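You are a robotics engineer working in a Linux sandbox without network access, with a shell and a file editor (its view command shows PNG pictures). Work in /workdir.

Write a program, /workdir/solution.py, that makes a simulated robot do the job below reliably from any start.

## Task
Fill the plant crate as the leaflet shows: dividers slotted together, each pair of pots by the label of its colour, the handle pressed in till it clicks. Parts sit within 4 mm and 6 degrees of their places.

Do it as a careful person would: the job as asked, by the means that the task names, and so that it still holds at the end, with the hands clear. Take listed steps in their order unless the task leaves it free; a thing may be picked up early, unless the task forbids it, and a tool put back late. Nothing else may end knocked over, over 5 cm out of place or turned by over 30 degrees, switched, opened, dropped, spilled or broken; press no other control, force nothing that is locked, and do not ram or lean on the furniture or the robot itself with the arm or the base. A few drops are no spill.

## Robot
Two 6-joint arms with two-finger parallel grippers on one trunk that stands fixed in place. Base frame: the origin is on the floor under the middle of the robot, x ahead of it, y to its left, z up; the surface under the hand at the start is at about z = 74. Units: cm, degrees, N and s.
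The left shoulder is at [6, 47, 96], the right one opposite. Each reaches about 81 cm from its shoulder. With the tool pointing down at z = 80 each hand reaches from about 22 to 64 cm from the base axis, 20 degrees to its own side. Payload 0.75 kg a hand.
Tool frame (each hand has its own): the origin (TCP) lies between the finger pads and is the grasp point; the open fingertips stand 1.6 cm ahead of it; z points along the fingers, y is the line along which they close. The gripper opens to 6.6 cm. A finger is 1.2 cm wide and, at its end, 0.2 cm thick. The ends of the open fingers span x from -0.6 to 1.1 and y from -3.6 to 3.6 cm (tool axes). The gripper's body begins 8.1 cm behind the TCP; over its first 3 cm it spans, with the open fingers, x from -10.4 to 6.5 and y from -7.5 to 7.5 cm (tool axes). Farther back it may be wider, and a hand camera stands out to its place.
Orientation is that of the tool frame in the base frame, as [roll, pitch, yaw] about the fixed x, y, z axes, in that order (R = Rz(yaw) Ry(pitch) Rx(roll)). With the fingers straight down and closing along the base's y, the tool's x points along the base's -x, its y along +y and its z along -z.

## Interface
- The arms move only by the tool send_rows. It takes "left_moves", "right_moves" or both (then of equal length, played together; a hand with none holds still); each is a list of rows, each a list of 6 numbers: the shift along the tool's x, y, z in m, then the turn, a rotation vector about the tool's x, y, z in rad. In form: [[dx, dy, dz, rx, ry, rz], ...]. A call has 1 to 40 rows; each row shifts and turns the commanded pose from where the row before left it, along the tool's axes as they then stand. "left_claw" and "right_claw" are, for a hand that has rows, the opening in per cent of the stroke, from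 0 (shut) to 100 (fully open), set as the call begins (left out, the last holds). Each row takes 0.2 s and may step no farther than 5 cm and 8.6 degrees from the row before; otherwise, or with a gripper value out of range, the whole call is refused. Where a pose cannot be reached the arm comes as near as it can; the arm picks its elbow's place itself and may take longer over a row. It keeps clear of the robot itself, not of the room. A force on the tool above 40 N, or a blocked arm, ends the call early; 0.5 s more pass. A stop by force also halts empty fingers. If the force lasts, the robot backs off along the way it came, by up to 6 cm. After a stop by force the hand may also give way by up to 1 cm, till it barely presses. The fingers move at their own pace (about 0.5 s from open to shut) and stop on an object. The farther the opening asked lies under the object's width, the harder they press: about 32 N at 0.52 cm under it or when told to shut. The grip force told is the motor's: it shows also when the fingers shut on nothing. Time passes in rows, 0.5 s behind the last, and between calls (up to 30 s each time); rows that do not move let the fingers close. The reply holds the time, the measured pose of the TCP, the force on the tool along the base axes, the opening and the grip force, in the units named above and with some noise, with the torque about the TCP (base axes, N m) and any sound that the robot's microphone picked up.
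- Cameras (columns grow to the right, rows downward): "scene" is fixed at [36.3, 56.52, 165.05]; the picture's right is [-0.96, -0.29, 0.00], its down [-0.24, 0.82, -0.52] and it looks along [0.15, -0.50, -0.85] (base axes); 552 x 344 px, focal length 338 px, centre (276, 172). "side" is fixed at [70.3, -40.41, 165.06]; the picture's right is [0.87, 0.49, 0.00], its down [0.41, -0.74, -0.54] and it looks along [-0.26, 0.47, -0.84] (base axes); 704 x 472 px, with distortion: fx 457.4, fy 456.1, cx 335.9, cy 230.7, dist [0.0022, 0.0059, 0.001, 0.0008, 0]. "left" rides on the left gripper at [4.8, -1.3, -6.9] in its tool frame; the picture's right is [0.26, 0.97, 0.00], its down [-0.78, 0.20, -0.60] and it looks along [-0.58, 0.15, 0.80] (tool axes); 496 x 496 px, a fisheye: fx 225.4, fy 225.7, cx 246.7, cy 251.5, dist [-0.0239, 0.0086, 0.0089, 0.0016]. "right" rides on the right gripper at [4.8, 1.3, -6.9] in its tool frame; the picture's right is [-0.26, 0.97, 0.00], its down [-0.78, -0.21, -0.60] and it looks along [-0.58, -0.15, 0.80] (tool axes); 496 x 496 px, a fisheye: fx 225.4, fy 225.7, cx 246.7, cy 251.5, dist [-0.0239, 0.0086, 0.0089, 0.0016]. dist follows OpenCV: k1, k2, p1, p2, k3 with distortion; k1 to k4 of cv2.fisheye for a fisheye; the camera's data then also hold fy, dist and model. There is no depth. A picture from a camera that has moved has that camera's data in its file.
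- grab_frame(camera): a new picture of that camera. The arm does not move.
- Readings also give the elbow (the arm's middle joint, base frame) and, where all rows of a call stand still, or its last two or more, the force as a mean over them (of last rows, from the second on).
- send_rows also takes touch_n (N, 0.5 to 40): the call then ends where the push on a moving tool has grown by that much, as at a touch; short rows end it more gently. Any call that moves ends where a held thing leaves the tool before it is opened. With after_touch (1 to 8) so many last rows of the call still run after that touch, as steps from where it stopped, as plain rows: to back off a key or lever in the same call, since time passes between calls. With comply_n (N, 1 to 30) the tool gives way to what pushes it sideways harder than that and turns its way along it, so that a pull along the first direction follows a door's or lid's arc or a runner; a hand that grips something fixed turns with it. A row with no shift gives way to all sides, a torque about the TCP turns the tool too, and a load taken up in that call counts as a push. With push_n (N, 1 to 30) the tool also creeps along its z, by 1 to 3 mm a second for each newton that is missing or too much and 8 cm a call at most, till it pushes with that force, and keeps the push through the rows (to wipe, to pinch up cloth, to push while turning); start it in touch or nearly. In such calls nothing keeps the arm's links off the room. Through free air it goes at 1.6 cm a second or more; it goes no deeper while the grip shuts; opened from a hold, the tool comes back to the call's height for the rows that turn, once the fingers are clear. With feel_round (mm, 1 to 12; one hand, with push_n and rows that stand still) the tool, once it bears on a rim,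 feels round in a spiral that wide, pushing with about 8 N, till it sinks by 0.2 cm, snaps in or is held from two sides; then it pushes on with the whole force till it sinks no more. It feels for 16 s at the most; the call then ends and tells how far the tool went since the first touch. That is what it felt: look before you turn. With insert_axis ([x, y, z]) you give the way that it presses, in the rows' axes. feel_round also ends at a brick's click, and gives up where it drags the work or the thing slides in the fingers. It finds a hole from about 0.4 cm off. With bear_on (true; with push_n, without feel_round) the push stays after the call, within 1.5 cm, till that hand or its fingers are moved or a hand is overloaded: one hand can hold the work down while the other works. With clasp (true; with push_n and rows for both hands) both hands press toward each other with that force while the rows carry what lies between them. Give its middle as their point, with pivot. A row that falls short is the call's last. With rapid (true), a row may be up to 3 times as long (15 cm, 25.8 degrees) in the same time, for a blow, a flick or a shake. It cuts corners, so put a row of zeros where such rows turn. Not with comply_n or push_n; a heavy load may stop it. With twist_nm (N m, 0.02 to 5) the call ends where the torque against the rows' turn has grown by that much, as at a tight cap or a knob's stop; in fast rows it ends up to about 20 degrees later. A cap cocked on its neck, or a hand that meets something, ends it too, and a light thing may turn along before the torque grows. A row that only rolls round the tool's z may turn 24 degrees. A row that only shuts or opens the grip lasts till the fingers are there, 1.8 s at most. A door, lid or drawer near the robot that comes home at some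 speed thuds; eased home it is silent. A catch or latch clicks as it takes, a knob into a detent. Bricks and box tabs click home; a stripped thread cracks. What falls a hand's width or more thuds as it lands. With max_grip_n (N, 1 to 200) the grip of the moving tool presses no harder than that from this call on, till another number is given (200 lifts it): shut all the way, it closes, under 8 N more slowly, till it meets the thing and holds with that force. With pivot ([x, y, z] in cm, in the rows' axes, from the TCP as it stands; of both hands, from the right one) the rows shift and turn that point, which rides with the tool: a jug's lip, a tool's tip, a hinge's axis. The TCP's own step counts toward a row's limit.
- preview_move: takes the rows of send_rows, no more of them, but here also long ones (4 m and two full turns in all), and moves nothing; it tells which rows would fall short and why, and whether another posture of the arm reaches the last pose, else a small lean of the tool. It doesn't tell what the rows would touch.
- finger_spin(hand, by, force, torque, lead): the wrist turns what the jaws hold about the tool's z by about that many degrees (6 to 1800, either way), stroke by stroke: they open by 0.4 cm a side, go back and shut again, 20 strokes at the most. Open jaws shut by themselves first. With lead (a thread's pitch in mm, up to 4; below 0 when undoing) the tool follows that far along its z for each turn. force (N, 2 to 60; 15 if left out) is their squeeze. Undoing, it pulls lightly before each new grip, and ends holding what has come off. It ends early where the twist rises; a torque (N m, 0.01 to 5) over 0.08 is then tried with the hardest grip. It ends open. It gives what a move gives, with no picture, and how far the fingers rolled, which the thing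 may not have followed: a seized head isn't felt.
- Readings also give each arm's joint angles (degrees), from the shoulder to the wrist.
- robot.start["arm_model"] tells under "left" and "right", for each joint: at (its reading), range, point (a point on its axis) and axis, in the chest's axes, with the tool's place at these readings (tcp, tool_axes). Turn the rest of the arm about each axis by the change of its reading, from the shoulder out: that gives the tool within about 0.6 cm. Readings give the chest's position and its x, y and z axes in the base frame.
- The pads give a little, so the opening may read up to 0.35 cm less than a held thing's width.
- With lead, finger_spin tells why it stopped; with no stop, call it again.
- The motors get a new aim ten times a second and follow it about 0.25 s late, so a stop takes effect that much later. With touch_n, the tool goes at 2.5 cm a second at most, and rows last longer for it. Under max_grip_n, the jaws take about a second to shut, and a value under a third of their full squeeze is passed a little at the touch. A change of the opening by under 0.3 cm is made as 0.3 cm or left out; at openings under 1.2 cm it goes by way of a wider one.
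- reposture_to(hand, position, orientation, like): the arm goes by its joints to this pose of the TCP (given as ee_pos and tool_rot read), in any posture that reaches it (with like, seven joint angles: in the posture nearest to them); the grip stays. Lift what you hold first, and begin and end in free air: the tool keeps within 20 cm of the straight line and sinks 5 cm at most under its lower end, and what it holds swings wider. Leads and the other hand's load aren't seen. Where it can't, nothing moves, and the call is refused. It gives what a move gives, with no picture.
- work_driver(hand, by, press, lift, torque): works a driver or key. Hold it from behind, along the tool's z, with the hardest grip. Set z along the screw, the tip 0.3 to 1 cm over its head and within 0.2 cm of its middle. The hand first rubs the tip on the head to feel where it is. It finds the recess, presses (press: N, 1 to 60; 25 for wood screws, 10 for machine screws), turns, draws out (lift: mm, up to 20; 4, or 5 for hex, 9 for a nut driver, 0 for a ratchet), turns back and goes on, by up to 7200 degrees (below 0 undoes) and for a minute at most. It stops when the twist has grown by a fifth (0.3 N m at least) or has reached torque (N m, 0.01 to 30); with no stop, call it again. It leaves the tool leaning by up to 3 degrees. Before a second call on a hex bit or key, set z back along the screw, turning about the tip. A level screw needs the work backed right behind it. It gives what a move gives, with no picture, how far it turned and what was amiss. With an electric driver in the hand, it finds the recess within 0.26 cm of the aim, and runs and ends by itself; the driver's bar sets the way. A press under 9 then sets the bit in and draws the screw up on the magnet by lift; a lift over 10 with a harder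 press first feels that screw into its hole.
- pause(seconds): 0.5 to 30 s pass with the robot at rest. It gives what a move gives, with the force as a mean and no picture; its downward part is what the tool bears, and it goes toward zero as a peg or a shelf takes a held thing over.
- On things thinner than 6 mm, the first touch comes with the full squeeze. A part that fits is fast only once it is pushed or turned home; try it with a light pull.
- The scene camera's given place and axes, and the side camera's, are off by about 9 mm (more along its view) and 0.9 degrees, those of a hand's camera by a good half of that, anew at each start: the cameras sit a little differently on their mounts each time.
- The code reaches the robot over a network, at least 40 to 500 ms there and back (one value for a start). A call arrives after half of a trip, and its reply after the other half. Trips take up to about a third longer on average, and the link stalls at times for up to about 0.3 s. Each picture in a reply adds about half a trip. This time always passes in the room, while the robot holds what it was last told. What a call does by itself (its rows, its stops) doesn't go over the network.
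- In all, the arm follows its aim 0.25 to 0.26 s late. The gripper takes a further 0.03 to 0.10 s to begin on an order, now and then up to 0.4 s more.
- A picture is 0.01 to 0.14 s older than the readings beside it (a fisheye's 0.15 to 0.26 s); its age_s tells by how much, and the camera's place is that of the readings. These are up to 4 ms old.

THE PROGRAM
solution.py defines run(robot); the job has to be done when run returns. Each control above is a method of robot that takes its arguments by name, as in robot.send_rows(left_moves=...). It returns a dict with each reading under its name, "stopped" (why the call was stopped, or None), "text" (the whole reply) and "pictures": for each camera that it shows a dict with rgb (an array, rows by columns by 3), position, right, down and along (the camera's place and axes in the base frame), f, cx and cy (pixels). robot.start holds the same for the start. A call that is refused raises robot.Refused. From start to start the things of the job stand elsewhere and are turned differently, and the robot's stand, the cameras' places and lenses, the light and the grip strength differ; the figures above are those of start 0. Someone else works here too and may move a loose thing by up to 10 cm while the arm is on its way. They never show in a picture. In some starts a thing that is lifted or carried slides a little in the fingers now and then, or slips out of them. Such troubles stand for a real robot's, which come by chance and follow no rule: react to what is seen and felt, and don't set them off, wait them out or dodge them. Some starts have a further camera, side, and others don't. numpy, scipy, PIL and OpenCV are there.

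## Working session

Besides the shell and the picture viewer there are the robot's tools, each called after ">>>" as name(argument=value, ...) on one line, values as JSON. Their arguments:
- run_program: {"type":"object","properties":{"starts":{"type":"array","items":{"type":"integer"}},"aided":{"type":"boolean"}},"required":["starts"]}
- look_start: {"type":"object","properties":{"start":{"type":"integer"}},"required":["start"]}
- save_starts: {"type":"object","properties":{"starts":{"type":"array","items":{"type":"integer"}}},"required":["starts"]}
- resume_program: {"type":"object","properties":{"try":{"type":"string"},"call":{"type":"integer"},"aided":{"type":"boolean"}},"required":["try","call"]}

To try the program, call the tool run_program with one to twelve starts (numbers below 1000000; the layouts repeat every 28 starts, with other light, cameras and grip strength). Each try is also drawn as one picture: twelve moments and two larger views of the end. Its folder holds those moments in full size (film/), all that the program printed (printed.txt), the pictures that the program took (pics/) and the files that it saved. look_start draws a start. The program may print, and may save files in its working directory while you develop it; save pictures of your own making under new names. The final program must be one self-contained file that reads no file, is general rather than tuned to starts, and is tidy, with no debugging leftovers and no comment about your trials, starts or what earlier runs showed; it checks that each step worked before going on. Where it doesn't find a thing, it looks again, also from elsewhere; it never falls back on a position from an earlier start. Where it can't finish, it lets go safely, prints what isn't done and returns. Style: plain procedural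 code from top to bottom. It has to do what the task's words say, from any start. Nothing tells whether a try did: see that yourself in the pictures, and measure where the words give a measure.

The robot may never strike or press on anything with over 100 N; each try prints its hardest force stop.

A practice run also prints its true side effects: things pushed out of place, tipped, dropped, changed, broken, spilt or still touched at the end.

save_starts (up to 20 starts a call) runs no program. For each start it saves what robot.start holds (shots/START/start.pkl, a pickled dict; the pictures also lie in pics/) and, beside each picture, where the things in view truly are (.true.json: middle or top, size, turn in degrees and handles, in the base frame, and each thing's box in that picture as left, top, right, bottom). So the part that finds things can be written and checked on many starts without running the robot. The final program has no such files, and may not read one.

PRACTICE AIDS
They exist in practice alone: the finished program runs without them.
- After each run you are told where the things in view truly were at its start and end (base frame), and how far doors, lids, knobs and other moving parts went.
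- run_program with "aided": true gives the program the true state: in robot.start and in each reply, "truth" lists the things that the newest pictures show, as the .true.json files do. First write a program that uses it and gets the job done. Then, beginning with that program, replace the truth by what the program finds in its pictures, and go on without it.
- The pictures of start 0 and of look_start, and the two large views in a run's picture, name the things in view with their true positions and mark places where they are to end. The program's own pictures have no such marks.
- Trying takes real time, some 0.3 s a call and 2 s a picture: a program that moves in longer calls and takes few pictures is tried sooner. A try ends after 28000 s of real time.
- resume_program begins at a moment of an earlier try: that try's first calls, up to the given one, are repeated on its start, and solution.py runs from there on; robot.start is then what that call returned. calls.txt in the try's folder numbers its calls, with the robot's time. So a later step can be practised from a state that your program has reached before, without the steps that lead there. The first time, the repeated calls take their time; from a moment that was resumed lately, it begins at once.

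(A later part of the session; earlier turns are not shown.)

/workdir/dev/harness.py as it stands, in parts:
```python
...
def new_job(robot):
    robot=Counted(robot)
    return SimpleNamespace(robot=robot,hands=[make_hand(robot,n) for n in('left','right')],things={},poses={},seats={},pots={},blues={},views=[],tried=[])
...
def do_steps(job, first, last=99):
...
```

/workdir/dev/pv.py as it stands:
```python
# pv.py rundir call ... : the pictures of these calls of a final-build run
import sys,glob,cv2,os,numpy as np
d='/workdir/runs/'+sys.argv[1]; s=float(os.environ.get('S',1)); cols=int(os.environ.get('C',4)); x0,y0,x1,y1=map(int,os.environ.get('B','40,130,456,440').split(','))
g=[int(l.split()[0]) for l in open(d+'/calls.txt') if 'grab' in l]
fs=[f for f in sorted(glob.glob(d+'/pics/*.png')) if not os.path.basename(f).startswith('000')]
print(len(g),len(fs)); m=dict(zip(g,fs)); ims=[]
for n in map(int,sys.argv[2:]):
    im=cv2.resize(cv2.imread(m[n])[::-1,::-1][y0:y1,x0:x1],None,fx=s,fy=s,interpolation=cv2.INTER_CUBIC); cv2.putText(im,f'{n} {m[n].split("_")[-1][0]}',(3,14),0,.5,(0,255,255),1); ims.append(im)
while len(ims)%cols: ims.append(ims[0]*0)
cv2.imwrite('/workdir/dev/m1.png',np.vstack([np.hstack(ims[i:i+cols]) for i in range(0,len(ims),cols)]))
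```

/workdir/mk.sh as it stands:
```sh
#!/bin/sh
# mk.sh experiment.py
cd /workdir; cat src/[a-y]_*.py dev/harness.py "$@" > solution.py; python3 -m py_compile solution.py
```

View /workdir/runs/065_start320/film.png

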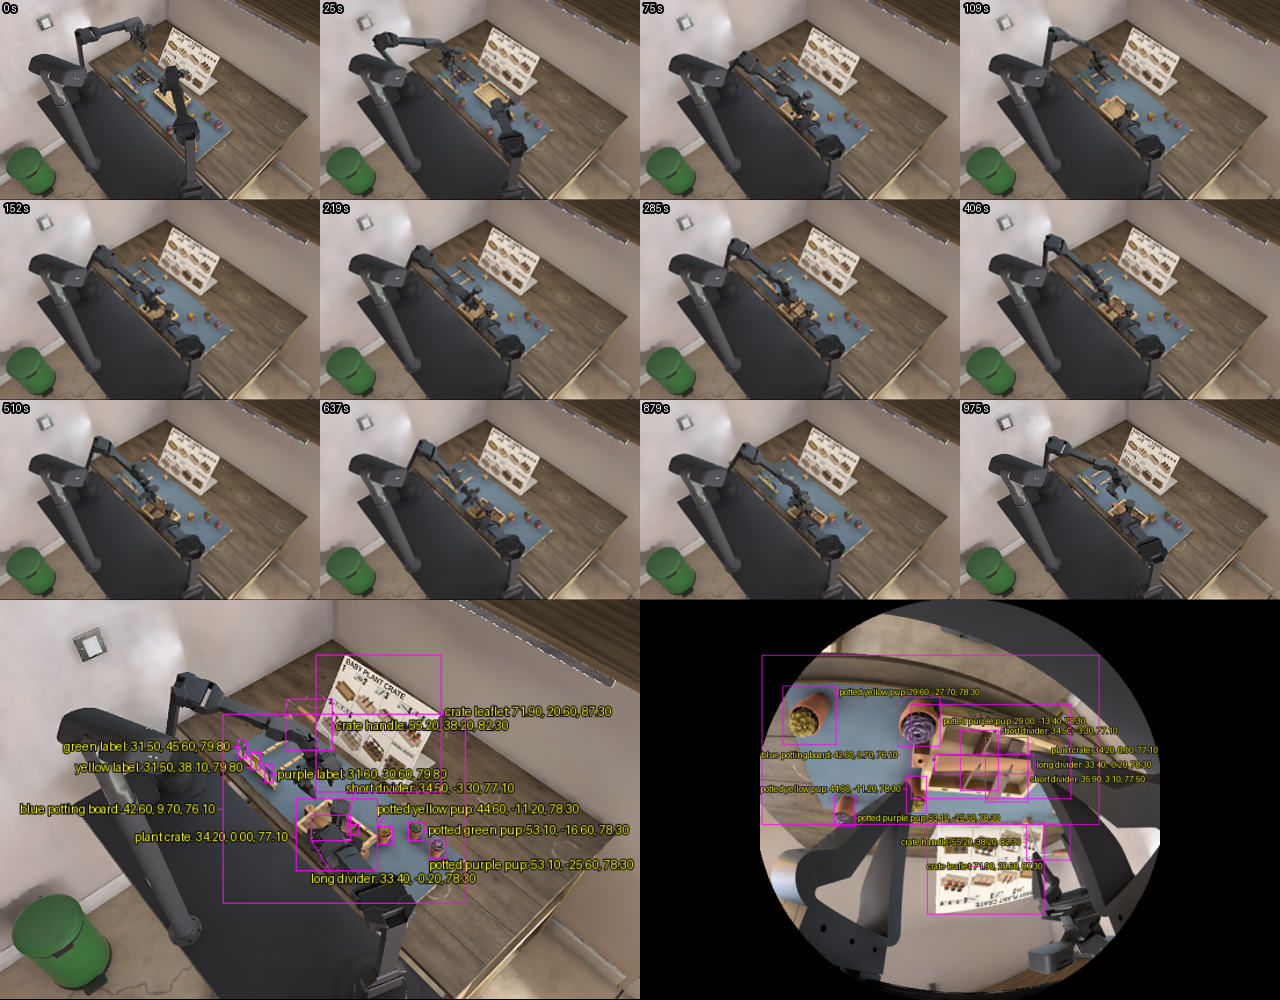

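```bash
cd /workdir; cat dev/harness.py; cat > dev/xx.py <<'EOF'
def run(robot):
    do_steps(new_job(robot), 0, 6)
EOF
./mk.sh dev/xx.py; cat dev/lib.py dev/show.py dev/sum.sh
```

```text
# ---- development harness
import pickle,time,os
np.set_printoptions(suppress=True,linewidth=220,precision=2)
DEG=np.array([1,1,1,57.3,57.3,57.3]); MM=np.array([10,10,10,57.3,57.3,57.3])
_print=print
def print(*a,**k):
    with open('log.txt','a') as f: _print(*a,**k,file=f)
class Counted:
    def __init__(s,robot,n=0): s.robot,s.n,s.start,s.Refused,s.last=robot,n,robot.start,robot.Refused,robot.start
    def __getattr__(s,k):
        f=getattr(s.robot,k)
        def g(**a):
            r=f(**a); s.n+=1; s.last=r if 'time' in r else s.last
            if r.get('truth'): s.truth=r['truth']
            if r.get('stopped'): print('  STOP',s.n,r['stopped'])
            for key in r:
                if not key.startswith(('left_','right_','chest')) and 'allow a turn' not in key and key not in ('time','text','stopped','pictures','truth','taken'): print('  KEY',s.n,key,str(r[key])[:150])
            return r
        return g
def draw(pic,cam,things,poses,names=None,s=2):
    im=cv2.resize(pic['rgb'][:,:,::-1],None,fx=s,fy=s,interpolation=cv2.INTER_CUBIC)
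    for n in names or things:
        if not len(things[n]['edges']): continue
        l=scan(pic,cam,n,things,poses,2)
        if l is None: continue
        o,t=nearest_edges(l['strength'])
        for (u,v),oo,tt in zip(l['uv'],o,t):
            cv2.circle(im,(int((u+.5)*s*16-8),int((v+.5)*s*16-8)),int(7*s),(0,255,0) if abs(oo)<.9 and tt>.3 else (0,0,255),-1,cv2.LINE_AA,4)
    return im
def frozen(job):
    hands=[SimpleNamespace(**{k:v for k,v in vars(h).items() if k!='robot'}) for h in job.hands]
    d={k:v for k,v in vars(job).items() if k not in('robot','hands','views')}
    d['views']=[({k:v for k,v in p.items() if k!='smooth'},c,n) for p,c,n in job.views]
    return dict(d,hands=hands,n=job.robot.n)
VERB=1
def trace_look(job,tally):
    if VERB: print(f'  look {job.robot.n}',' '.join(f'{c[0]}:{n.split()[0][:5]} {a}/{b}' for (c,n),(a,b) in tally.items()))
    pickle.dump(frozen(job),open(f'look_{job.robot.n:03d}.pkl','wb'))
def checkpoint(job):
    pickle.dump(frozen(job),open(f'look_{job.robot.n:03d}.pkl','wb')); print('checkpoint',job.robot.n); pot_truth(job)
def thaw(robot,path):
    d=pickle.load(open(path,'rb')); robot=Counted(robot,d.pop('n')); job=SimpleNamespace(**d,robot=robot); vars(job).setdefault("blues",{}); vars(job).setdefault("tried",[])
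    for h in job.hands: h.robot=robot; vars(h).setdefault('heard',''); vars(h).setdefault('lost',None); vars(h).setdefault('adrift',0)
    job.things.update({n:f for n,(f,_) in rack_parts().items()}); job.things.update(board=board_shape(),crate=crate_shape()); job.things.update({n:pot_shape() for n in job.pots if n in job.things})
    return job
def true_of(job,word): return [(t['centre'],t['yaw'],t['tilt']) for t in getattr(job.robot,'truth',[]) if word in t['name']]
def new_job(robot):
    robot=Counted(robot)
    return SimpleNamespace(robot=robot,hands=[make_hand(robot,n) for n in('left','right')],things={},poses={},seats={},pots={},blues={},views=[],tried=[])
def report(t): _print(t); print(t)
def trace(*a,**k): print(*a,**k)
def trace_slide(hand,grip):
    d=step_between(hand.grip,grip)*MM; tcp=(inverse(grip)[:3,3]-inverse(hand.grip)[:3,3])*10
    if np.abs(tcp).max()>2.5 or np.abs(d[3:]).max()>2.5: print('   SLIDE',hand.holds,tcp,d[3:])

def pot_truth(job):
    tr=vars(job.robot).get('truth'); cr=[t for t in tr or [] if t['name']=='plant crate']
    if not cr: return
    yaw=heading(job.poses['crate']); ty=(cr[0]['yaw']+90+90)%180-90; yaw=np.clip(yaw,ty-.5,ty+.5)
    C=inverse(pose(cr[0]['centre'],turn(z=yaw))); out=[]
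    P=np.array([carry(C,t['centre'])[:2] for t in tr if 'potted' in t['name']]).reshape(-1,2)
    for n in job.pots:
        if n in job.seats and len(P):
            e=job.seats[n][:2,3]; p=P[np.argmin(np.linalg.norm(P-e,axis=1))]; c=min((c[:2,3] for _,c in CELLS),key=lambda c:np.linalg.norm(c-e))
            if np.linalg.norm(p-e)<1: out.append(f'{c} est {(e-c)*10} true {(p-c)*10}')
    if out: print('   TRUTH',' | '.join(out))
def trace_free(free,n,s):
    if free and (np.linalg.norm(s[:3])>6 or np.linalg.norm(s[3:])>.8): print('   FREE',n,s)
def run(robot):
    do_steps(new_job(robot),0)
def do_steps(job, first, last=99):
    steps=job_steps()
    for done, (what, *step) in enumerate(steps):
        if not first <= done < last:
            continue
        try:
            persist(job, *step)
            trace("STEP", done, what, end=" ")
            checkpoint(job)
        except (Trouble, job.robot.Refused) as trouble:
            report(f"Stopped, as {trouble}. Not done: {', '.join(step[0] for step in steps[done:])}.")
            break
    for hand in job.hands:
        withdraw(job, hand)
def trace_stroke(hand,joints,strain,short,stops):
    import sys
    f=sys._getframe(2); who=f.f_code.co_name+'<'+f.f_back.f_code.co_name
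    T,J=forward(hand,joints); levers=np.cross(J[3:].T,10*T[:3,2])[:,2]-J[2]
    with open('strokes.pkl','ab') as o: pickle.dump(dict(n=hand.robot.n,hand=hand.name,joints=joints,strain=strain,short=short,J=J,levers=levers,trim=hand.trim,holds=hand.holds,who=who,adrift=hand.adrift,stretch=stretch(hand,T),count=len(stops)),o)
import glob,pickle,json,os,time
for _f in sorted(glob.glob('/workdir/src/[a-y]_*.py')): exec(compile(open(_f).read(),_f,'exec'))
np.set_printoptions(precision=2,suppress=True,linewidth=200)
def load(f):
    c=json.load(open(f[:-4]+'.json')); c['rgb']=cv2.imread(f)[:,:,::-1].copy(); return c
def cam_pose(c): return pose(c['position'],Rotation.from_matrix(np.array([c['right'],c['down'],c['along']]).T).as_matrix())
def truth(s):
    th={}
    for f in glob.glob(f'/workdir/shots/{s}/pics/*.true.json'):
        for t in json.load(open(f))['things']: th[(t['name'],tuple(t['centre']))]=t
    return list(th.values())
def start(s): return pickle.load(open(f'/workdir/shots/{s}/start.pkl','rb'))
def draw(pic,cam,things,poses,names=None,s=3):
    im=cv2.resize(pic['rgb'][:,:,::-1],None,fx=s,fy=s,interpolation=cv2.INTER_CUBIC)
    for n in names or things:
        if not len(things[n]['edges']): continue
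        l=scan(pic,cam,n,things,poses,2)
        if l is None: continue
        o,t=nearest_edges(l['strength'])
        for (u,v),oo,tt in zip(l['uv'],o,t):
            cv2.circle(im,(int((u+.5)*s*16-8),int((v+.5)*s*16-8)),int(7*s),(0,255,0) if abs(oo)<.9 and tt>.3 else (0,0,255),-1,cv2.LINE_AA,4)
    return im
exec(compile(open('/workdir/dev/harness.py').read(),'harness','exec'))
print=_print
def rundir(n): return sorted(glob.glob(f'/workdir/runs/{n}*'))[-1] if '_' not in n else sorted(glob.glob(f'/workdir/runs/{n.split("_")[0]}*_start{n.split("_")[1]}'))[-1]
def job_at(run,n): return thaw(SimpleNamespace(start=None,Refused=None),f'{rundir(run)}/look_{int(n):03d}.pkl')
# show.py run n[:cam][:x0,y0,x1,y1] ... [-s scale] [-c cols] [-raw]   (crop in the turned picture)
from lib import *
import sys
a=sys.argv[1:]; s=2; cols=2; raw=False
if '-s' in a: i=a.index('-s'); s=float(a[i+1]); del a[i:i+2]
if '-c' in a: i=a.index('-c'); cols=int(a[i+1]); del a[i:i+2]
if '-raw' in a: a.remove('-raw'); raw=True
ims=[]
for w in a[1:]:
    w=w.split(':'); job=job_at(a[0],w[0])
    for p,c,_ in job.views:
        if len(w)>1 and w[1] and c[0]!=w[1]: continue
        im=(cv2.resize(p['rgb'][:,:,::-1],None,fx=s,fy=s,interpolation=cv2.INTER_CUBIC) if raw else draw(p,c,job.things,job.poses,s=s))[::-1,::-1]
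        x0,y0,x1,y1=[int(float(v)*s) for v in (w[2].split(',') if len(w)>2 else (0,100,496,496))]
        im=im[y0:y1,x0:x1].copy(); cv2.putText(im,f'{w[0]} {c}',(3,14),0,0.5,(0,255,255),1); ims.append(im)
H=max(i.shape[0] for i in ims);W=max(i.shape[1] for i in ims)
ims=[np.pad(i,((0,H-i.shape[0]),(0,W-i.shape[1]),(0,0))) for i in ims]; cols=min(cols,len(ims))
while len(ims)%cols: ims.append(ims[0]*0)
cv2.imwrite('/workdir/dev/m1.png',np.vstack([np.hstack(ims[i:i+cols]) for i in range(0,len(ims),cols)]))
#!/bin/sh
# sum.sh run : the unusual lines of each log
for d in /workdir/runs/$1*; do echo "== $(basename $d)"; grep -E "TROUBLE|ADRIFT|FREE|BINDS|SLIDE|STOP|KEY|CRATE|Stopped" $d/log.txt | grep -vE "heard snap|stops so far|KEY.*stopped in" | cut -c1-${2:-140} | head -${3:-30}; done
```

```bash
cd /workdir; S=0.9 C=3 B=0,0,496,496 python3 dev/pv.py 065_start320 12 15 18 19 25 26 28 35 36
```

```text
264 264
```

>>> run_program(starts=[320])

```text
start 320: the program ran to its end; ended at 215 s after 117 calls; force stops 0; side effects: none; picture: runs/066_start320/film.png
truly, at the start (base frame, cm): short divider middle [39.5, 38.3, 76.8], turned -90.0 degrees; short divider middle [43.5, 38.3, 76.8], turned -90.0 degrees; long divider middle [47.5, 38.3, 76.8], turned -90.0 degrees; potted purple pup middle [53.0, -25.5, 78.3], turned -4.0 degrees; potted purple pup middle [28.1, -8.6, 78.3], turned -30.0 degrees; purple label middle [31.5, 30.8, 79.8], turned -90.0 degrees; potted green pup middle [29.1, 19.5, 78.3], turned -25.0 degrees; potted green pup middle [53.0, -16.5, 78.3], turned 113.0 degrees; green label middle [31.5, 45.8, 79.8], turned -90.0 degrees; potted yellow pup middle [44.2, -10.7, 78.3], turned 43.0 degrees; potted yellow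 pup middle [29.5, -27.5, 78.3], turned -102.0 degrees; yellow label middle [31.5, 38.3, 79.8], turned -90.0 degrees; crate handle middle [55.3, 38.3, 82.4], turned -90.0 degrees; crate leaflet middle [71.9, 20.6, 87.3], turned -87.0 degrees; plant crate middle [47.0, 9.8, 77.1], turned -90.0 degrees; blue potting board middle [42.5, 9.8, 76.1], turned -90.0 degrees
truly, at the end (base frame, cm): short divider middle [39.1, -1.6, 77.1], turned 8.0 degrees; short divider middle [38.2, 5.0, 77.1], turned 8.0 degrees; long divider middle [38.7, 1.7, 77.1], turned -82.0 degrees; potted purple pup middle [53.0, -25.5, 78.3], turned -4.0 degrees; potted purple pup middle [28.1, -8.6, 78.3], turned -30.0 degrees; purple label middle [31.5, 30.8, 79.8], turned -90.0 degrees; potted green pup middle [29.1, 19.5, 78.3], turned -25.0 degrees; potted green pup middle [53.0, -16.5, 78.3], turned 113.0 degrees; green label middle [31.5, 45.8, 79.8], turned -90.0 degrees; potted yellow pup middle [44.1, -17.2, 78.3], turned 37.0 degrees; potted yellow pup middle [29.5, -27.5, 78.3], turned -102.0 degrees; yellow label middle [31.5, 38.3, 79.8], turned -90.0 degrees; crate handle middle [55.3, 38.3, 82.4], turned -90.0 degrees; plant crate middle [38.7, 1.7, 77.1], turned -82.0 degrees; blue potting board middle [42.5, 9.8, 76.1], turned -90.0 degrees; crate leaflet middle [71.9, 20.6, 87.3], turned -87.0 degrees
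```

View /workdir/dev/m1.png

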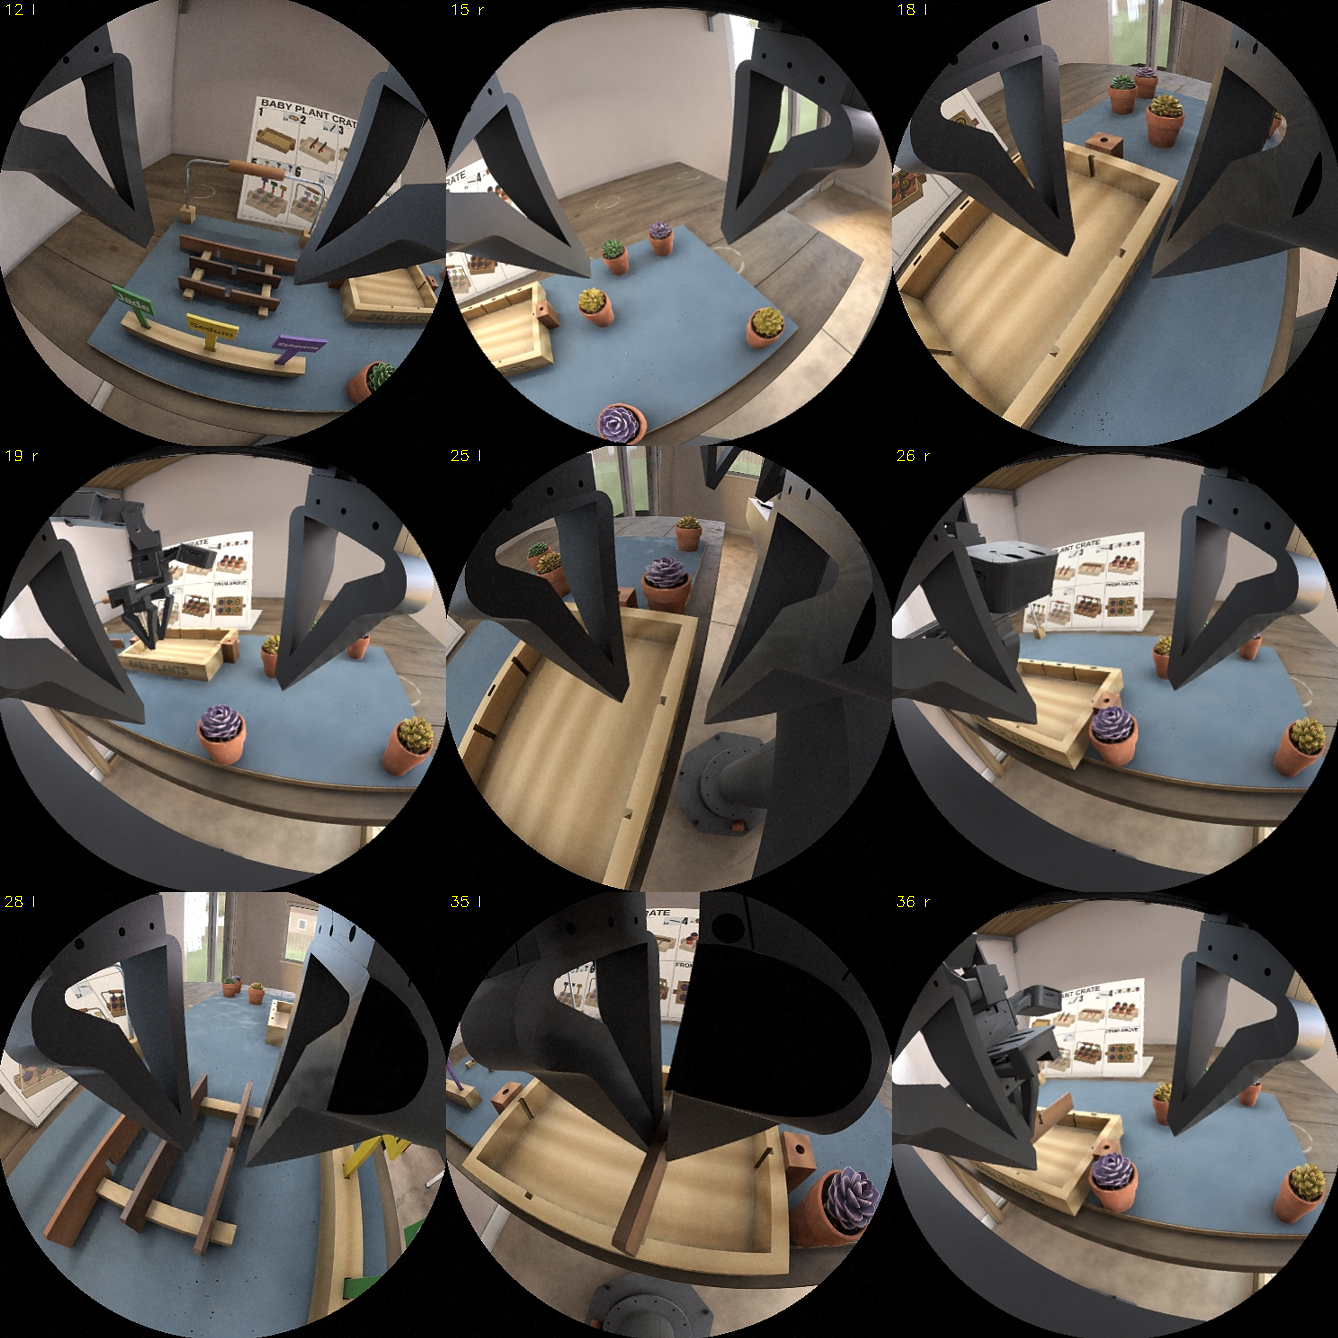

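```bash
cd /workdir; cp dev/final_064.py solution.py; head -50 runs/066_start320/log.txt | cut -c1-200; head -20 runs/066_start320/calls.txt; ls runs/065_start320/pics | head -30; cat runs/065_start320/pics/001*.json
```

```text
left cal 0.78
right cal 0.93
locate left 0 0.89
locate right 0 0.92
  look 10 l:board 236/280 l:crate 253/261 l:long 287/307 l:handl 112/137 l:first 194/218 l:secon 195/218 l:label 40/66 l:label 32/45 r:board 75/109 r:crate 286/297 r:long 174/193 r:first 66/74 r:secon
label votes [[21.0, 0.0, 0.0], [0.0, 0.0, 0.0], [0.0, 0.0, 0.0]]
  look 12 l:board 245/314 l:crate 91/91 l:label 114/138 l:label 127/138 l:label 113/137
label votes [[42.0, 0.0, 0.0], [0.0, 0.0, 19.0], [0.0, 14.0, 0.0]]
STEP 0 finding the kit checkpoint 12
  pot? [-13.  10.] 0.61 1.0 [-13.41   9.7    2.2 ] 0.71 1.0
pot 1 [-13.41   9.7   -0.  ] 1.0 [ 0. 54.  0.]
  look 15 r:board 72/88 r:crate 193/213
  pot? [-13. -38.] 0.76 0.93 [-13.12 -37.26   2.2 ] 0.52 1.0
  pot? [  1. -21.] 0.76 0.92 [  1.69 -20.49   2.19] 0.84 1.0
  pot? [ 12. -36.] 0.73 0.85 [ 10.41 -35.39   2.21] 0.94 1.0
  pot? [ 11. -26.] 0.72 0.96 [ 10.49 -26.34   2.21] 0.9 1.0
  pot? [-13. -19.] 0.29 0.95 [-14.41 -18.22   2.19] 0.14 1.0
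pot 2 [-13.12 -37.26   0.  ] 1.0 [ 0.  0. 96.]
pot 3 [  1.69 -20.48  -0.01] 1.0 [ 0.  0. 87.]
pot 4 [ 10.41 -35.39   0.01] 1.0 [90.  0.  0.]
pot 5 [ 10.49 -26.34   0.01] 1.0 [ 0. 90.  0.]
  look 17 r:board 40/42
  look 19 r:board 97/126 r:crate 272/295
  pot? [-15. -18.] 0.57 0.72 [-14.51 -18.27   2.23] 0.05 1.0
pot 6 [-14.51 -18.27   0.03] 1.0 [82.  0.  0.]
STEP 1 finding the pots checkpoint 19
  look 21 r:board 13/14 r:crate 146/163 r:pot 67/72
   grasp miss [-0.07 -0.23 -0.3  -0.01  0.01 -0.15]
   gap 4.45
  look 24 r:board 10/10 r:crate 65/71 r:pot 54/65
  look 26 r:board 13/14 r:crate 65/68 r:pot 51/65
  look 28 r:board 19/19 r:pot 54/65
  look 32 r:board 22/22 r:crate 49/49 r:pot 69/73
  look 36 l:board 14/16 l:crate 173/173 r:board 94/120 r:crate 261/329
   gap 1.05
  look 43 l:board 25/26 l:crate 175/175 r:board 89/101 r:crate 214/236
crate at [-0.17  0.06  0.    0.   -0.    0.21] 0.6 0.6
STEP 2 bringing the crate within reach checkpoint 43
  look 45 l:board 100/137 l:crate 107/130 l:first 173/193
   grasp miss [-0.14  0.7   0.57 -0.04 -0.14 -0.23]
   gap 0.31
  look 48 l:board 40/63 l:first 41/53
  look 53 l:board 11/14 l:crate 196/196 l:first 55/60 r:board 50/51 r:crate 170/196 r:first 134/167
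checkpoint 53
  look 56 l:board 2/3 l:crate 141/142 l:first 54/60 r:board 59/70 r:crate 155/176 r:first 145/172
   hover [-2.52 -0.47  5.27 -2.42 -0.47  4.74]
  look 59 l:crate 109/111 l:first 48/52 r:board 47/48 r:crate 149/166 r:first 119/159
   entered [  0.2    1.28 -11.73   1.05   1.28 -12.06]
  look 62 l:crate 86/89 l:first 38/50 r:board 44/44 r:crate 152/169 r:first 123/152
   lowered [-0.38  1.22  2.45 -0.24  1.22  2.72]
1 4.5 s send_rows
2 4.8 s grab_frame
3 6.5 s send_rows
4 6.7 s grab_frame
5 10.3 s send_rows
6 10.6 s grab_frame
7 12.2 s send_rows
8 12.4 s grab_frame
9 13.6 s grab_frame
10 14.0 s grab_frame
11 17.3 s send_rows
12 17.6 s grab_frame
13 21.4 s send_rows
14 24.2 s send_rows
15 24.5 s grab_frame
16 27.7 s send_rows
17 28.0 s grab_frame
18 32.4 s send_rows
19 32.7 s grab_frame
20 36.8 s send_rows
000_left.json
000_left.png
000_right.json
000_right.png
000_scene.json
000_scene.png
000_side.json
000_side.png
002_left.json
002_left.png
005_left.json
005_left.png
008_right.json
008_right.png
010_right.json
010_right.png
011_left.json
011_left.png
012_right.json
012_right.png
015_left.json
015_left.png
019_right.json
019_right.png
023_left.json
023_left.png
024_right.json
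024_right.png
032_left.json
032_left.pngcat: 'runs/065_start320/pics/001*.json': No such file or directory
```

```bash
cd /workdir; cat src/f_find.py src/g_look.py
```

```text
# ---------------------------------------------------------------- finding things from afar

CELL = 0.5


def level_grid(half_x, half_y):
    x, y = np.meshgrid(np.arange(-half_x, half_x + 0.1, CELL), np.arange(-half_y, half_y + 0.1, CELL), indexing="ij")
    return np.stack([x, y, 0 * x], -1)


def top_view(picture, camera, points):
    """The picture's colours at a grid of points, and where it shows them."""
    points = carry(inverse(camera), points)
    return colours_at(picture, project(picture, points)), in_view(picture, points)


def blueness(colour):
    return (colour[..., 2] - colour[..., 0]) / (colour.sum(-1) + 60)


def find_rectangle(views, grid, half_x, half_y, margin, yaws):
    """Pose of the rectangle that stands out most from its margin in these top views (values, where seen)."""
    spots = level_grid(*[np.ceil(np.hypot(half_x, half_y) + margin)] * 2)
    best = (-np.inf, None)
    for yaw in yaws:
        outside = (np.abs(spots @ turn(z=yaw))[..., :2] - (half_x, half_y)).max(-1)
        inner, outer = ((outside > low) & (outside <= low + margin) for low in (-margin, 0))
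        score = 0
        for values, seen in views:
            means = []
            for band in (inner, outer):
                total, sight = (cv2.filter2D(layer.astype(np.float32), -1, band / band.sum(),
                                             borderType=cv2.BORDER_CONSTANT) for layer in (values * seen, seen))
                means.append(total / (sight + 1e-3))
            score = score + (means[0] - means[1]) * sight
        at = np.unravel_index(np.argmax(score), score.shape)
        if score[at] > best[0]:
            best = (score[at], pose(grid[at], turn(z=yaw)))
    return best[1]


def guess_board(pictures):
    grid = level_grid(45, 75) + (48, 0, BOARD_TOP)
    views = []
    for picture in pictures:
        colour, seen = top_view(picture, camera_pose(picture), grid)
        views.append((blueness(colour), seen & (colour.max(-1) > 60)))
    return find_rectangle(views, grid, 16, 43, 4, range(-30, 31, 3))


# ---------------------------------------------------------------- keeping track of things
# job.things holds the shapes and job.poses the poses of all that is known; a hand's pose is its camera's.
# job.seats holds the pose in the crate of each part that is already in it, job.pots the votes for each pot's colour,
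# job.blues the board's colour as each camera sees it, job.views the last pictures, and job.tried the tool's poses
# in the grasps on fallen pots so far.


def shoot(job, hand):
    picture = job.robot.grab_frame(camera=hand.name)["pictures"][hand.name]
    hand.read = camera_pose(picture) @ inverse(hand.given_mount)
    return picture


def place_riders(job):
    """Brings the poses of what rides on a hand or in the crate up to date."""
    for hand in job.hands:
        job.poses[hand.name] = true_pose(hand) @ hand.mount
        job.things[hand.name] = gripper_shape(hand.gap, inverse(hand.mount))
        if hand.holds:
            job.poses[hand.holds] = true_pose(hand) @ hand.grip
    for name, seat in job.seats.items():
        job.poses[name] = job.poses["crate"] @ seat


def stays(job, name, shift, angle, at=(0, 0, 0)):
    """Belief that a thing is about where it is thought to be."""
    return tie("board", name, inverse(job.poses["board"]) @ job.poses[name], shift, angle, at)


def standing(job, name, shift, angle):
    return stays(job, name, (shift, shift, 0.01), (0.03, 0.03, angle))


def camera_stays(job, hand, shift, angle):
    return stays(job, hand.name, shift, angle, inverse(hand.mount)[:3, 3])


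def counts(tally, name):
    return np.sum([(0, 0)] + [count for (_, thing), count in tally.items() if thing == name], axis=0)


def share(tally, name):
    """Which share of a thing's edges in view was met; less where only a few were in view."""
    met, seen = counts(tally, name)
    return met / max(seen, 20)


def calibrate_camera(hand, shots):
    """Finds how the camera sits on the hand from the fingers' edges in these (picture, opening)."""
    things = {k: finger_edges(gap) for k, (_, gap) in enumerate(shots)}
    views = [(picture, "camera", [k]) for k, (picture, _) in enumerate(shots)]
    ties = [tie(0, "camera", hand.given_mount, 0.7, 0.35)]
    best = -1
    for reach in (20, 40, 60, 90):
        poses = {**dict.fromkeys(things, np.eye(4)), "camera": hand.given_mount}
        for width in (reach, reach // 2, 10):
            search(views, things, poses, ["camera"], ties, width)
        met, seen = np.sum(list(refine(views, things, poses, ["camera"], ties).values()), axis=0)
        if met / seen > best:
            best, hand.mount = met / seen, poses["camera"]
        if best > 0.85:
            break
    return best


def lookout(job, hand, along, yaw=0.0):
    """Tool pose from which a hand's camera overlooks the board's whole depth."""
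    return reachable(hand, job.poses["board"] @ pose((-8, along, 21), facing(yaw, 20)), REACH - 1)


def aimed_at(views, names):
    return [(picture, camera, names) for picture, camera, _ in views]


def locate_camera(job, hand, view, shift, angle):
    """Wide search for a camera's pose among known things, from further starting poses while few edges are met."""
    things, poses, camera = job.things, job.poses, hand.name
    belief, first = camera_stays(job, hand, shift, angle), poses[camera]
    random, best = np.random.default_rng(0), (0, first)
    for attempt in range(15):
        poses[camera] = nudge(first, random.normal(size=6) * belief[3] * 0.7 * (attempt > 0))
        for reach, part in ((60, 0.8), (25, 0.35), (10, 0.12)):
            search([view], things, poses, [camera], [camera_stays(job, hand, part * shift, part * angle)], reach)
        tally = refine([view], things, poses, [camera], [belief], (6, 4, 3, 2))
        met, seen = np.sum([(0, 0), *tally.values()], axis=0)
        best = max(best, (met / max(seen, 100), poses[camera]), key=lambda fit: fit[0])
        if best[0] > 0.62:
            break
    trace("locate", camera, attempt, round(best[0], 2))
    poses[camera] = best[1]
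    return best[0]


def settle_base(job):
    """Sets the board, with all that is known on it, where both arms' readings agree best with their pictures."""
    poses = job.poses
    ties = [tie("base", "board", poses["board"], (3, 3, 0.2), (0.2, 0.2, 4))]
    ties += [tie("base", hand.name, hand.read @ hand.mount, 0.4, 2.5, inverse(hand.mount)[:3, 3]) for hand in job.hands]
    poses["base"] = np.eye(4)
    for _ in range(3):
        apply_step(poses, ["base"], np.linalg.solve(*tie_equations(ties, poses, ["base"])))
    back = inverse(poses.pop("base"))
    for name in poses:
        poses[name] = back @ poses[name]
    for hand in job.hands:
        learn_bias(hand, poses[hand.name] @ inverse(hand.mount))


def find_crate(job, views):
    """Looks for the crate all over the board."""
    board = job.poses["board"]
    grid = level_grid(16, 43) + (0, 0, RIM / 2)
    tops = [top_view(picture, inverse(board) @ job.poses[camera], grid) for picture, camera, _ in views]
    tops = [(-blueness(colour), seen & (colour.max(-1) > 80)) for colour, seen in tops]
    job.poses["crate"] = board @ pose((0, 0, -RIM / 2)) @ find_rectangle(tops, grid, 7.5, 10.8, 2.5, range(-40, 41, 5))
    job.things["crate"] = crate_shape()
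    views = aimed_at(views, ["crate"])
    for reach, shift, angle in ((30, 1.5, 5), (10, 0.4, 1.5)):
        search(views, job.things, job.poses, ["crate"], [standing(job, "crate", shift, angle)], reach)
    return share(refine(views, job.things, job.poses, ["crate"], [standing(job, "crate", 1, 3)], (6, 4, 3, 2)), "crate")


def balanced(job, picture, camera, points):
    """Colours at these points, rid of the picture's cast by way of the board's blue, and where they are in view."""
    colour, seen = top_view(picture, job.poses[camera], carry(job.poses["board"], level_grid(16, 43)[::4, ::4]))
    if seen.sum() > 30:
        job.blues[camera] = np.median(colour[seen & (blueness(colour) >= np.median(blueness(colour)[seen]))], axis=0)
    colour, seen = top_view(picture, job.poses[camera], points)
    return colour * BOARD_BLUE / job.blues.get(camera, BOARD_BLUE), seen


def covered(eye, points, things, poses):
    """Which of these points have one of the things in front of them or right behind."""
    beyond = points + 8 * unit(points - eye)
    return hidden(eye, beyond.reshape(-1, 3), things, poses, -0.5).reshape(points.shape[:-1])


def lying(yaw):
    """Pose of a pot on its side on a level surface, its middle over the origin, its plant toward yaw."""
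    return pose((0, 0, 2.03), turn(y=79.5, z=yaw)) @ pose((0, 0, -2.2))


def fit_pot(job, views, start, reach, shift):
    name = "pot"
    things, poses = {**job.things, name: pot_shape()}, {**job.poses, name: start}
    views = aimed_at(views, [name])
    level = pose(rotation=start[:3, :3].T @ poses["board"][:3, :3])
    on_end = abs(start[2, 2]) > 0.9
    for width, spread in ((reach, shift), (6, 0.3)):
        belief = [tie("board", name, inverse(poses["board"]) @ poses[name], (spread, spread, 0.03),
                      (0.1, 0.1, 0.1 if on_end else 12 * spread), pose((0, 0, 2.2)) @ level)]
        search(views, things, poses, [name], belief, width)
    return share(refine(views, things, poses, [name], belief, (3, 2)), name), poses[name]


def from_crate(crate, points):
    """How far these points are from the crate's walls and sockets, seen from above."""
    local = np.abs(carry(inverse(crate), points))[..., :2]
    return np.min([np.linalg.norm(np.maximum(local - half, 0), axis=-1) for half in ((7.5, 10.8), (1.4, 13))], axis=0)


def against_board(job, eye, points):
    """Which of these points have the bare board behind them."""
    board, rays = job.poses["board"], points - eye
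    behind = eye + rays * ((board[:3, 3] - eye) @ board[:3, 2] / np.minimum(rays @ board[:3, 2], -0.1))[..., None]
    inside = (np.abs(carry(inverse(board), behind)[..., :2]) < (15, 42)).all(-1)
    return inside & (from_crate(job.poses["crate"], behind) > 0.5)


def tints(job, picture, camera, points):
    """How far these points show a purple, green or yellow plant, or clay: each from 0 to 1; and where they are
    in view. Clay that the light has bleached is told only against the board."""
    colour, seen = balanced(job, picture, camera, points)
    red, green, blue = np.moveaxis((colour + 5) / (colour + 5).sum(-1, keepdims=True), -1, 0)
    bleached = (colour[..., 0] > 1.1 * BOARD_BLUE[0]) & against_board(job, job.poses[camera][:3, 3], points)
    lead = [np.minimum(red, blue - 0.02) - green, green - np.maximum(red, blue) - 0.02,
            np.minimum(green - blue - 0.1, np.minimum(green - red + 0.12, red - green + 0.01)),
            np.where(bleached, red - blue + 0.03, np.minimum(red - green - 0.1, green - blue))]
    return np.clip(np.stack(lead, -1) / 0.03, 0, 1), seen


def tint_of(job, views, points, blind):
    """Votes for each of the four tints at these points, which the blind things may hide."""
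    votes = np.zeros(4)
    for picture, camera, _ in views:
        tint, seen = tints(job, picture, camera, points)
        seen[seen] = ~hidden(job.poses[camera][:3, 3], points[seen], *blind)
        votes += tint[seen].sum(0)
    return votes


def pot_tints(job, views, T):
    """For a pot at T: the votes for its plant's colour, and how much of its body looks like clay."""
    plant = np.vstack([level_grid(1.5, 1.5) * 0.8 + (0, 0, z) for z in (5, 5.8)])
    body = np.vstack([level_grid(1, 1) + (0, 0, z) for z in (0.8, 1.6, 2.4)])
    blind = {**job.things, "pot": shape([], pot_shape()["solids"][:1])}, {**job.poses, "pot": T}
    return (tint_of(job, views, carry(T, plant), blind)[:3],
            tint_of(job, views, carry(T, body), (job.things, job.poses))[3] / body[..., 0].size)


def find_pots(job, views, count, near=(0, 0, 0), within=np.inf):
    """Up to so many pots that aren't known yet: their poses, and the votes for their plants' colours."""
    board = job.poses["board"]
    spots = level_grid(30, 72)[::2, ::2]
    grid = carry(board, spots + (0, 0, 3.3))
    eyes, signs, sights = [job.poses[camera][:3, 3] for _, camera, _ in views], [], []
    for eye, (picture, camera, _) in zip(eyes, views):
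        tint, seen = tints(job, picture, camera, grid)
        sights.append(seen & ~covered(eye, grid, job.things, job.poses))
        signs.append(tint.max(-1) * sights[-1] * (np.linalg.norm((grid - near)[..., :2], axis=-1) < within))
    found = []
    for _ in range(count + 8):
        merit = cv2.GaussianBlur(np.sum(signs, 0) / np.maximum(np.sum(sights, 0), 1), (0, 0), 1.4)
        at = np.unravel_index(np.argmax(merit), merit.shape)
        if len(found) == count or merit[at] < 0.15:
            break
        place = spots[at]
        floors = [z for z, possible in ((0, (np.abs(place[:2]) < (18, 45)).all()),
                                        (-BOARD_THICKNESS, (np.abs(place[:2]) > (15, 42)).any())) if possible]
        fits = [fit_pot(job, views, board @ pose(place + (0, 0, z)), 24, 1.3) for z in floors]
        if max(met for met, _ in fits) < 0.65:
            fallen = [lying(yaw) for yaw in range(0, 360, 45)] + [pose((0, 0, POT_HEIGHT), turn(x=180))]
            fits += [fit_pot(job, views, board @ pose(place + (0, 0, z)) @ T, 20, 1.0) for z in floors for T in fallen]
        met, T = max(fits, key=lambda fit: fit[0])
        middle, others = carry(T, (0, 0, 2.2)), [other for other, _ in found] + [job.poses[name] for name in job.pots]
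        votes, clay = pot_tints(job, views, T)
        trace("  pot?", place[:2], round(merit[at], 2), round(met, 2), carry(inverse(board), middle), round(clay, 2), round(T[2, 2], 2))
        is_pot = met > 0.56 and (votes.max() > 10 if T[2, 2] > 0.9 else clay > max(0.05, 0.85 - met))
        is_pot = is_pot and all(np.linalg.norm(carry(other, (0, 0, 2.2)) - middle) > 3.5 for other in others)
        if is_pot:
            found.append((T, votes))
        for eye, sign in zip(eyes, signs):
            sign[np.linalg.norm(spots - place, axis=-1) < 2] = 0
            sign[is_pot & covered(eye, grid, {"pot": pot_shape()}, {"pot": T})] = 0
    return found
```

```bash
cd /workdir; cat src/e_arm.py; cat runs/065_start320/pics/002_left.json | head -c 900
```

```text
# ---------------------------------------------------------------- arms
# A hand has three poses: as commanded, as read from its motors, and as it truly is.
# The command lies off the reading by the arm's sag, and on the move also by each joint's friction.
# The truth lies off the reading by a bias (joint offsets and a small rest), learnt from pictures.

JOINTS = [0, 1, 3, 4, 5, 6]
DOWN = np.diag([-1.0, 1.0, -1.0])
STROKE = 6.6
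WRIST = 20.0
REACH = 59.2
FOLDED = 25.0
TRUNK = 17.0
SHOULDER = 1
WRIST_BEND = 4
SPARE_RANGE = (0, 0, 0, 9, 0, 9)
LEVERS = np.array([55.0, 55.0, 30.0, 15.0, 20.0, 7.0])
STIFFNESS = np.array([2e4, 2e4, 2e4, 7e3, 7e3, 2e3])
# For each joint: a fixed part, and a part for each cm of the level distance to the hand's weight.
SAG = np.radians([[0, 0.35, -0.4, 0, 0, 0], [0, -0.0326, 0, -0.055, -0.026, 0]])
FRICTION = np.radians([[0.19, 0.26, 0.47, 0.2, 0.27, 0.2], [0, 0.0188, 0, 0, 0, 0]])


class Trouble(Exception):
    """A step of the job that could not be done."""


def forward(hand, joints):
    """Tool pose at these joint angles (rad), and how each joint moves the tool."""
    T, axes, points = np.eye(4), [], []
    for axis, point, angle in zip(hand.axes, hand.points, joints - hand.zero):
        axes.append(T[:3, :3] @ axis)
        points.append(carry(T, point))
        R = cv2.Rodrigues(axis * angle)[0]
        T = T @ pose(point - R @ point, R)
    T = T @ hand.tool_at_zero
    return T, np.c_[np.cross(axes, T[:3, 3] - points), axes].T


def joints_for(hand, T, joints):
    scale = np.repeat([1 / WRIST, 1], 3)
    for _ in range(30):
        now, J = forward(hand, joints)
        J = J * scale[:, None]
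        step = np.linalg.solve(J.T @ J + 1e-4 * np.eye(6), J.T @ (scale * step_between(now, T)))
        joints = joints + step * min(1, 0.3 / (np.abs(step).max() + 1e-12))
        joints = np.clip(joints, *hand.limits.T)
        if np.abs(step).max() < 1e-5:
            break
    return joints


def stretch(hand, T):
    """Distance from shoulder to wrist for tool poses; a low wrist counts more, as the shoulder's range ends."""
    arm = T[..., :3, 3] - WRIST * T[..., :3, 2] - hand.points[SHOULDER]
    return np.linalg.norm(arm, axis=-1) + 0.25 * np.maximum(0, -arm[..., 2])


def overreach(hand, T, spare=0.0):
    """By how much tool poses lie beyond the arm's reach, less what is to be spare; too near counts a little."""
    return np.maximum(stretch(hand, T) + spare - REACH, 0.15 * (FOLDED - stretch(hand, T))).clip(0)


def reachable(hand, T, most=REACH + 0.5, least=FOLDED):
    """T, shifted toward the shoulder or away from it as far as need be."""
    T, inward = T.copy(), unit(hand.points[SHOULDER, :2] - T[:2, 3])
    for _ in range(8):
        T[:2, 3] += inward * (stretch(hand, T) - np.clip(stretch(hand, T), least, most))
    return T


def attainable(hand, T):
    """Whether the joints allow this pose of the tool, with the elbow and the wrist both bent and off the trunk."""
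    if overreach(hand, T) > 0.5 or backed(T, WRIST)[0, 3] < TRUNK:
        return False
    joints = joints_for(hand, T, hand.zero)
    return joints[WRIST_BEND] > 0.3 and np.abs(step_between(forward(hand, joints)[0], T)).max() < 0.02


def command_for(hand, aim, joints, strain=0.0):
    """The command that keeps the tool at the aim, against this share (-1 to 1) of each joint's friction."""
    T, J = forward(hand, joints)
    levers = np.cross(J[3:].T, 10 * T[:3, 2])[:, 2] - J[2]
    fixed, loaded = SAG + strain * FRICTION
    return nudge(aim, step_between(T, forward(hand, joints + fixed + loaded * levers + hand.trim)[0]))


def pushing(hand, T, force, point=(0, 0, 0)):
    """Where to send the soft arm so that its tool, held up at T, pushes with this force at this point of its own."""
    now, J = forward(hand, hand.joints)
    torque = J.T @ np.r_[force, np.cross(T[:3, :3] @ point, force)]
    return nudge(T, step_between(now, forward(hand, hand.joints + torque / STIFFNESS)[0]))


def take_readings(hand, reply):
    hand.read = pose(reply[hand.name + "_ee_pos"], turn(*reply[hand.name + "_tool_rot"]))
    hand.joints = np.radians(reply[hand.name + "_joint angles"])[JOINTS]
    hand.gap = reply[hand.name + "_finger_gap"]


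def make_hand(robot, name):
    model = robot.start["arm_model"][name]
    chest = np.array(robot.start["chest position"])
    hand = SimpleNamespace(robot=robot, name=name, holds=None, lost=None, heard="", adrift=0)
    hand.axes = unit(np.array(model["axis"])[JOINTS])
    hand.points = np.array(model["point"])[JOINTS] + chest
    hand.zero = np.radians(model["at"])[JOINTS]
    hand.limits = np.radians(np.array(model["range"])[JOINTS] + np.outer(SPARE_RANGE, (1, -1)))
    hand.tool_at_zero = pose(model["tcp"] + chest, Rotation.from_matrix(np.transpose(model["tool_axes"])).as_matrix())
    take_readings(hand, robot.start)
    hand.trim, hand.bias = np.zeros(6), np.zeros(12)
    hand.aim, hand.command = hand.read, command_for(hand, hand.read, hand.joints)
    hand.bias_doubt = np.diag(np.r_[np.radians([0.7, 0.7, 1.2, 2, 2.5, 4]), [0.2] * 3, np.radians([0.4] * 3)] ** 2)
    hand.mount = hand.given_mount = inverse(hand.read) @ camera_pose(robot.start["pictures"][name])
    return hand


def bias_map(hand, joints):
    return np.c_[forward(hand, joints)[1], np.eye(6)]


def true_pose(hand):
    return nudge(hand.read, bias_map(hand, hand.joints) @ hand.bias)


def reading_for(hand, T, joints):
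    """What the motors read when the tool truly is at T."""
    read = T
    for _ in range(2):
        joints = joints_for(hand, read, joints)
        read = nudge(T, -bias_map(hand, joints) @ hand.bias)
    return read


def learn_bias(hand, seen):
    """Takes in that a picture showed the tool at this pose."""
    H, doubt = bias_map(hand, hand.joints), hand.bias_doubt
    doubt[6:, 6:] += np.diag(np.r_[[0.1] * 3, np.radians([0.25] * 3)] ** 2)
    gain = doubt @ H.T @ np.linalg.inv(H @ doubt @ H.T + np.diag(np.r_[[0.005] * 3, [2e-4] * 3] ** 2))
    hand.bias = hand.bias + gain @ (step_between(hand.read, seen) - H @ hand.bias)
    hand.bias_doubt = doubt - gain @ H @ doubt


def send(hand, commands, gap=None, **options):
    """Leads the command through these poses, a row for each where the step allows it."""
    rows, at = [], hand.command
    for T in commands:
        step = step_between(at, T)
        count = int(max(1, np.ceil(np.linalg.norm(step[:3]) / 4.8), np.ceil(np.linalg.norm(step[3:]) / 0.14)))
        for _ in range(count):
            rows.append((np.r_[step[:3] @ at[:3, :3] / 100, step[3:] @ at[:3, :3]] / count).tolist())
            at = nudge(at, step / count)
    if gap is not None:
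        options[hand.name + "_claw"] = float(np.clip(100 * gap / STROKE, 0, 100))
    for first in range(0, len(rows), 40):
        reply = hand.robot.send_rows(**{hand.name + "_moves": rows[first:first + 40]}, **options)
        take_readings(hand, reply)
        hand.command = at
        hand.heard += str(reply.get("heard", ""))
        reply["short"] = reply["stopped"] or any("out of reach" in key for key in reply)
        if reply["short"]:
            hand.aim, hand.command, hand.adrift = hand.read, command_for(hand, hand.read, hand.joints), 2
            break
    if hand.holds and (hand.gap < 0.5 * hand.held_gap or "left the tool" in str(reply["stopped"])):
        hand.lost, hand.holds = hand.holds, None
        raise Trouble(f"the {hand.lost} slipped out of the fingers")
    return reply


def paces(length, pace, easing):
    """The shares of a way that its rows end at; when easing, the last ones get shorter."""
    left = [0.0]
    while left[-1] < length or len(left) < 2:
        left.append(left[-1] + (min(pace, 0.3 + left[-1]) if easing else pace))
    return 1 - np.array(left[-2::-1]) / left[-1]


def stroke(hand, stops, pace=2.5, blocked=False, **options):
    """Moves the tool through true poses, pace cm a row, with each joint's friction added on the way.
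    Unless the way may be blocked, what it then falls short by is returned, and trims the sag;
    after a stop it tells instead how the robot's command lies off the one kept here."""
    aim, strain, commands = hand.aim, np.zeros(6), []
    joints = joints_for(hand, aim, hand.joints)
    for k, (T, speed) in enumerate(zip(stops, np.broadcast_to(pace, len(stops)))):
        start, step = aim, step_between(aim, reading_for(hand, reachable(hand, T, REACH + 0.7, 0), joints))
        length = max(np.linalg.norm(step[:3]), np.degrees(np.linalg.norm(step[3:])) * speed / min(7, 1 + 3 * speed))
        for part in paces(length, speed, k == len(stops) - 1):
            aim = nudge(start, step * part)
            before, joints = joints, joints_for(hand, aim, joints)
            strain = np.clip(strain + (joints - before) * LEVERS / 0.06, -1, 1)
            commands.append(command_for(hand, aim, joints, strain))
    hand.aim = aim
    reply = send(hand, commands + commands[-1:] * 2 + [command_for(hand, aim, joints)], **options)
    if reply["stopped"] and not blocked:
        raise Trouble(f"the {hand.name} hand has met something on its way")
    if blocked or reply["short"]:
        return np.zeros(6)
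    J, short = forward(hand, joints)[1], step_between(hand.read, aim)
    lag = np.linalg.lstsq(J, short, rcond=1e-3)[0] * (np.abs(strain) == 1)
    trace_stroke(hand, joints, strain, short, stops)
    if hand.adrift:
        hand.command, hand.adrift = nudge(hand.command, -J @ lag), hand.adrift - 1
    else:
        hand.trim = np.clip(hand.trim + 0.35 * np.clip(lag, -0.008, 0.008), -0.012, 0.012)
    hand.aim = hand.read
    return short


def miss(hand, T):
    """How far the tool is from T, counting a turn by what it does 10 cm away."""
    step = step_between(true_pose(hand), T)
    return max(np.linalg.norm(step[:3]), 10 * np.linalg.norm(step[3:]))


def move(hand, stops, within=1.0, pace=2.5, **options):
    """A stroke, and further ones until the tool is that near to the last stop."""
    stroke(hand, stops, pace, **options)
    for _ in range(3):
        if miss(hand, stops[-1]) > within:
            stroke(hand, stops[-1:], np.min(pace))


def set_gap(hand, gap, **options):
    send(hand, [hand.command] * 2, gap, **options)


def facing(yaw, lean=0.0):
    """Fingers down, the camera looking along yaw, the fingertips leaning that way too."""
    return turn(0, -lean, yaw) @ DOWN


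{"position": [31.42, 28.67, 100.97], "right": [-0.0161, 0.996, -0.087], "down": [0.5653, 0.0808, 0.8209], "along": [0.8247, -0.0359, -0.5644], "f": 225.4, "cx": 246.7, "cy": 251.5, "fy": 225.7, "dist": [-0.0239, 0.0086, 0.0089, 0.0016], "model": "fisheye", "age_s": 0.206}
```

>>> save_starts(starts=[320])

```text
shots/320: start.pkl, pics/000_scene.true.json, pics/000_right.true.json, pics/000_left.true.json, pics/000_side.true.json
```

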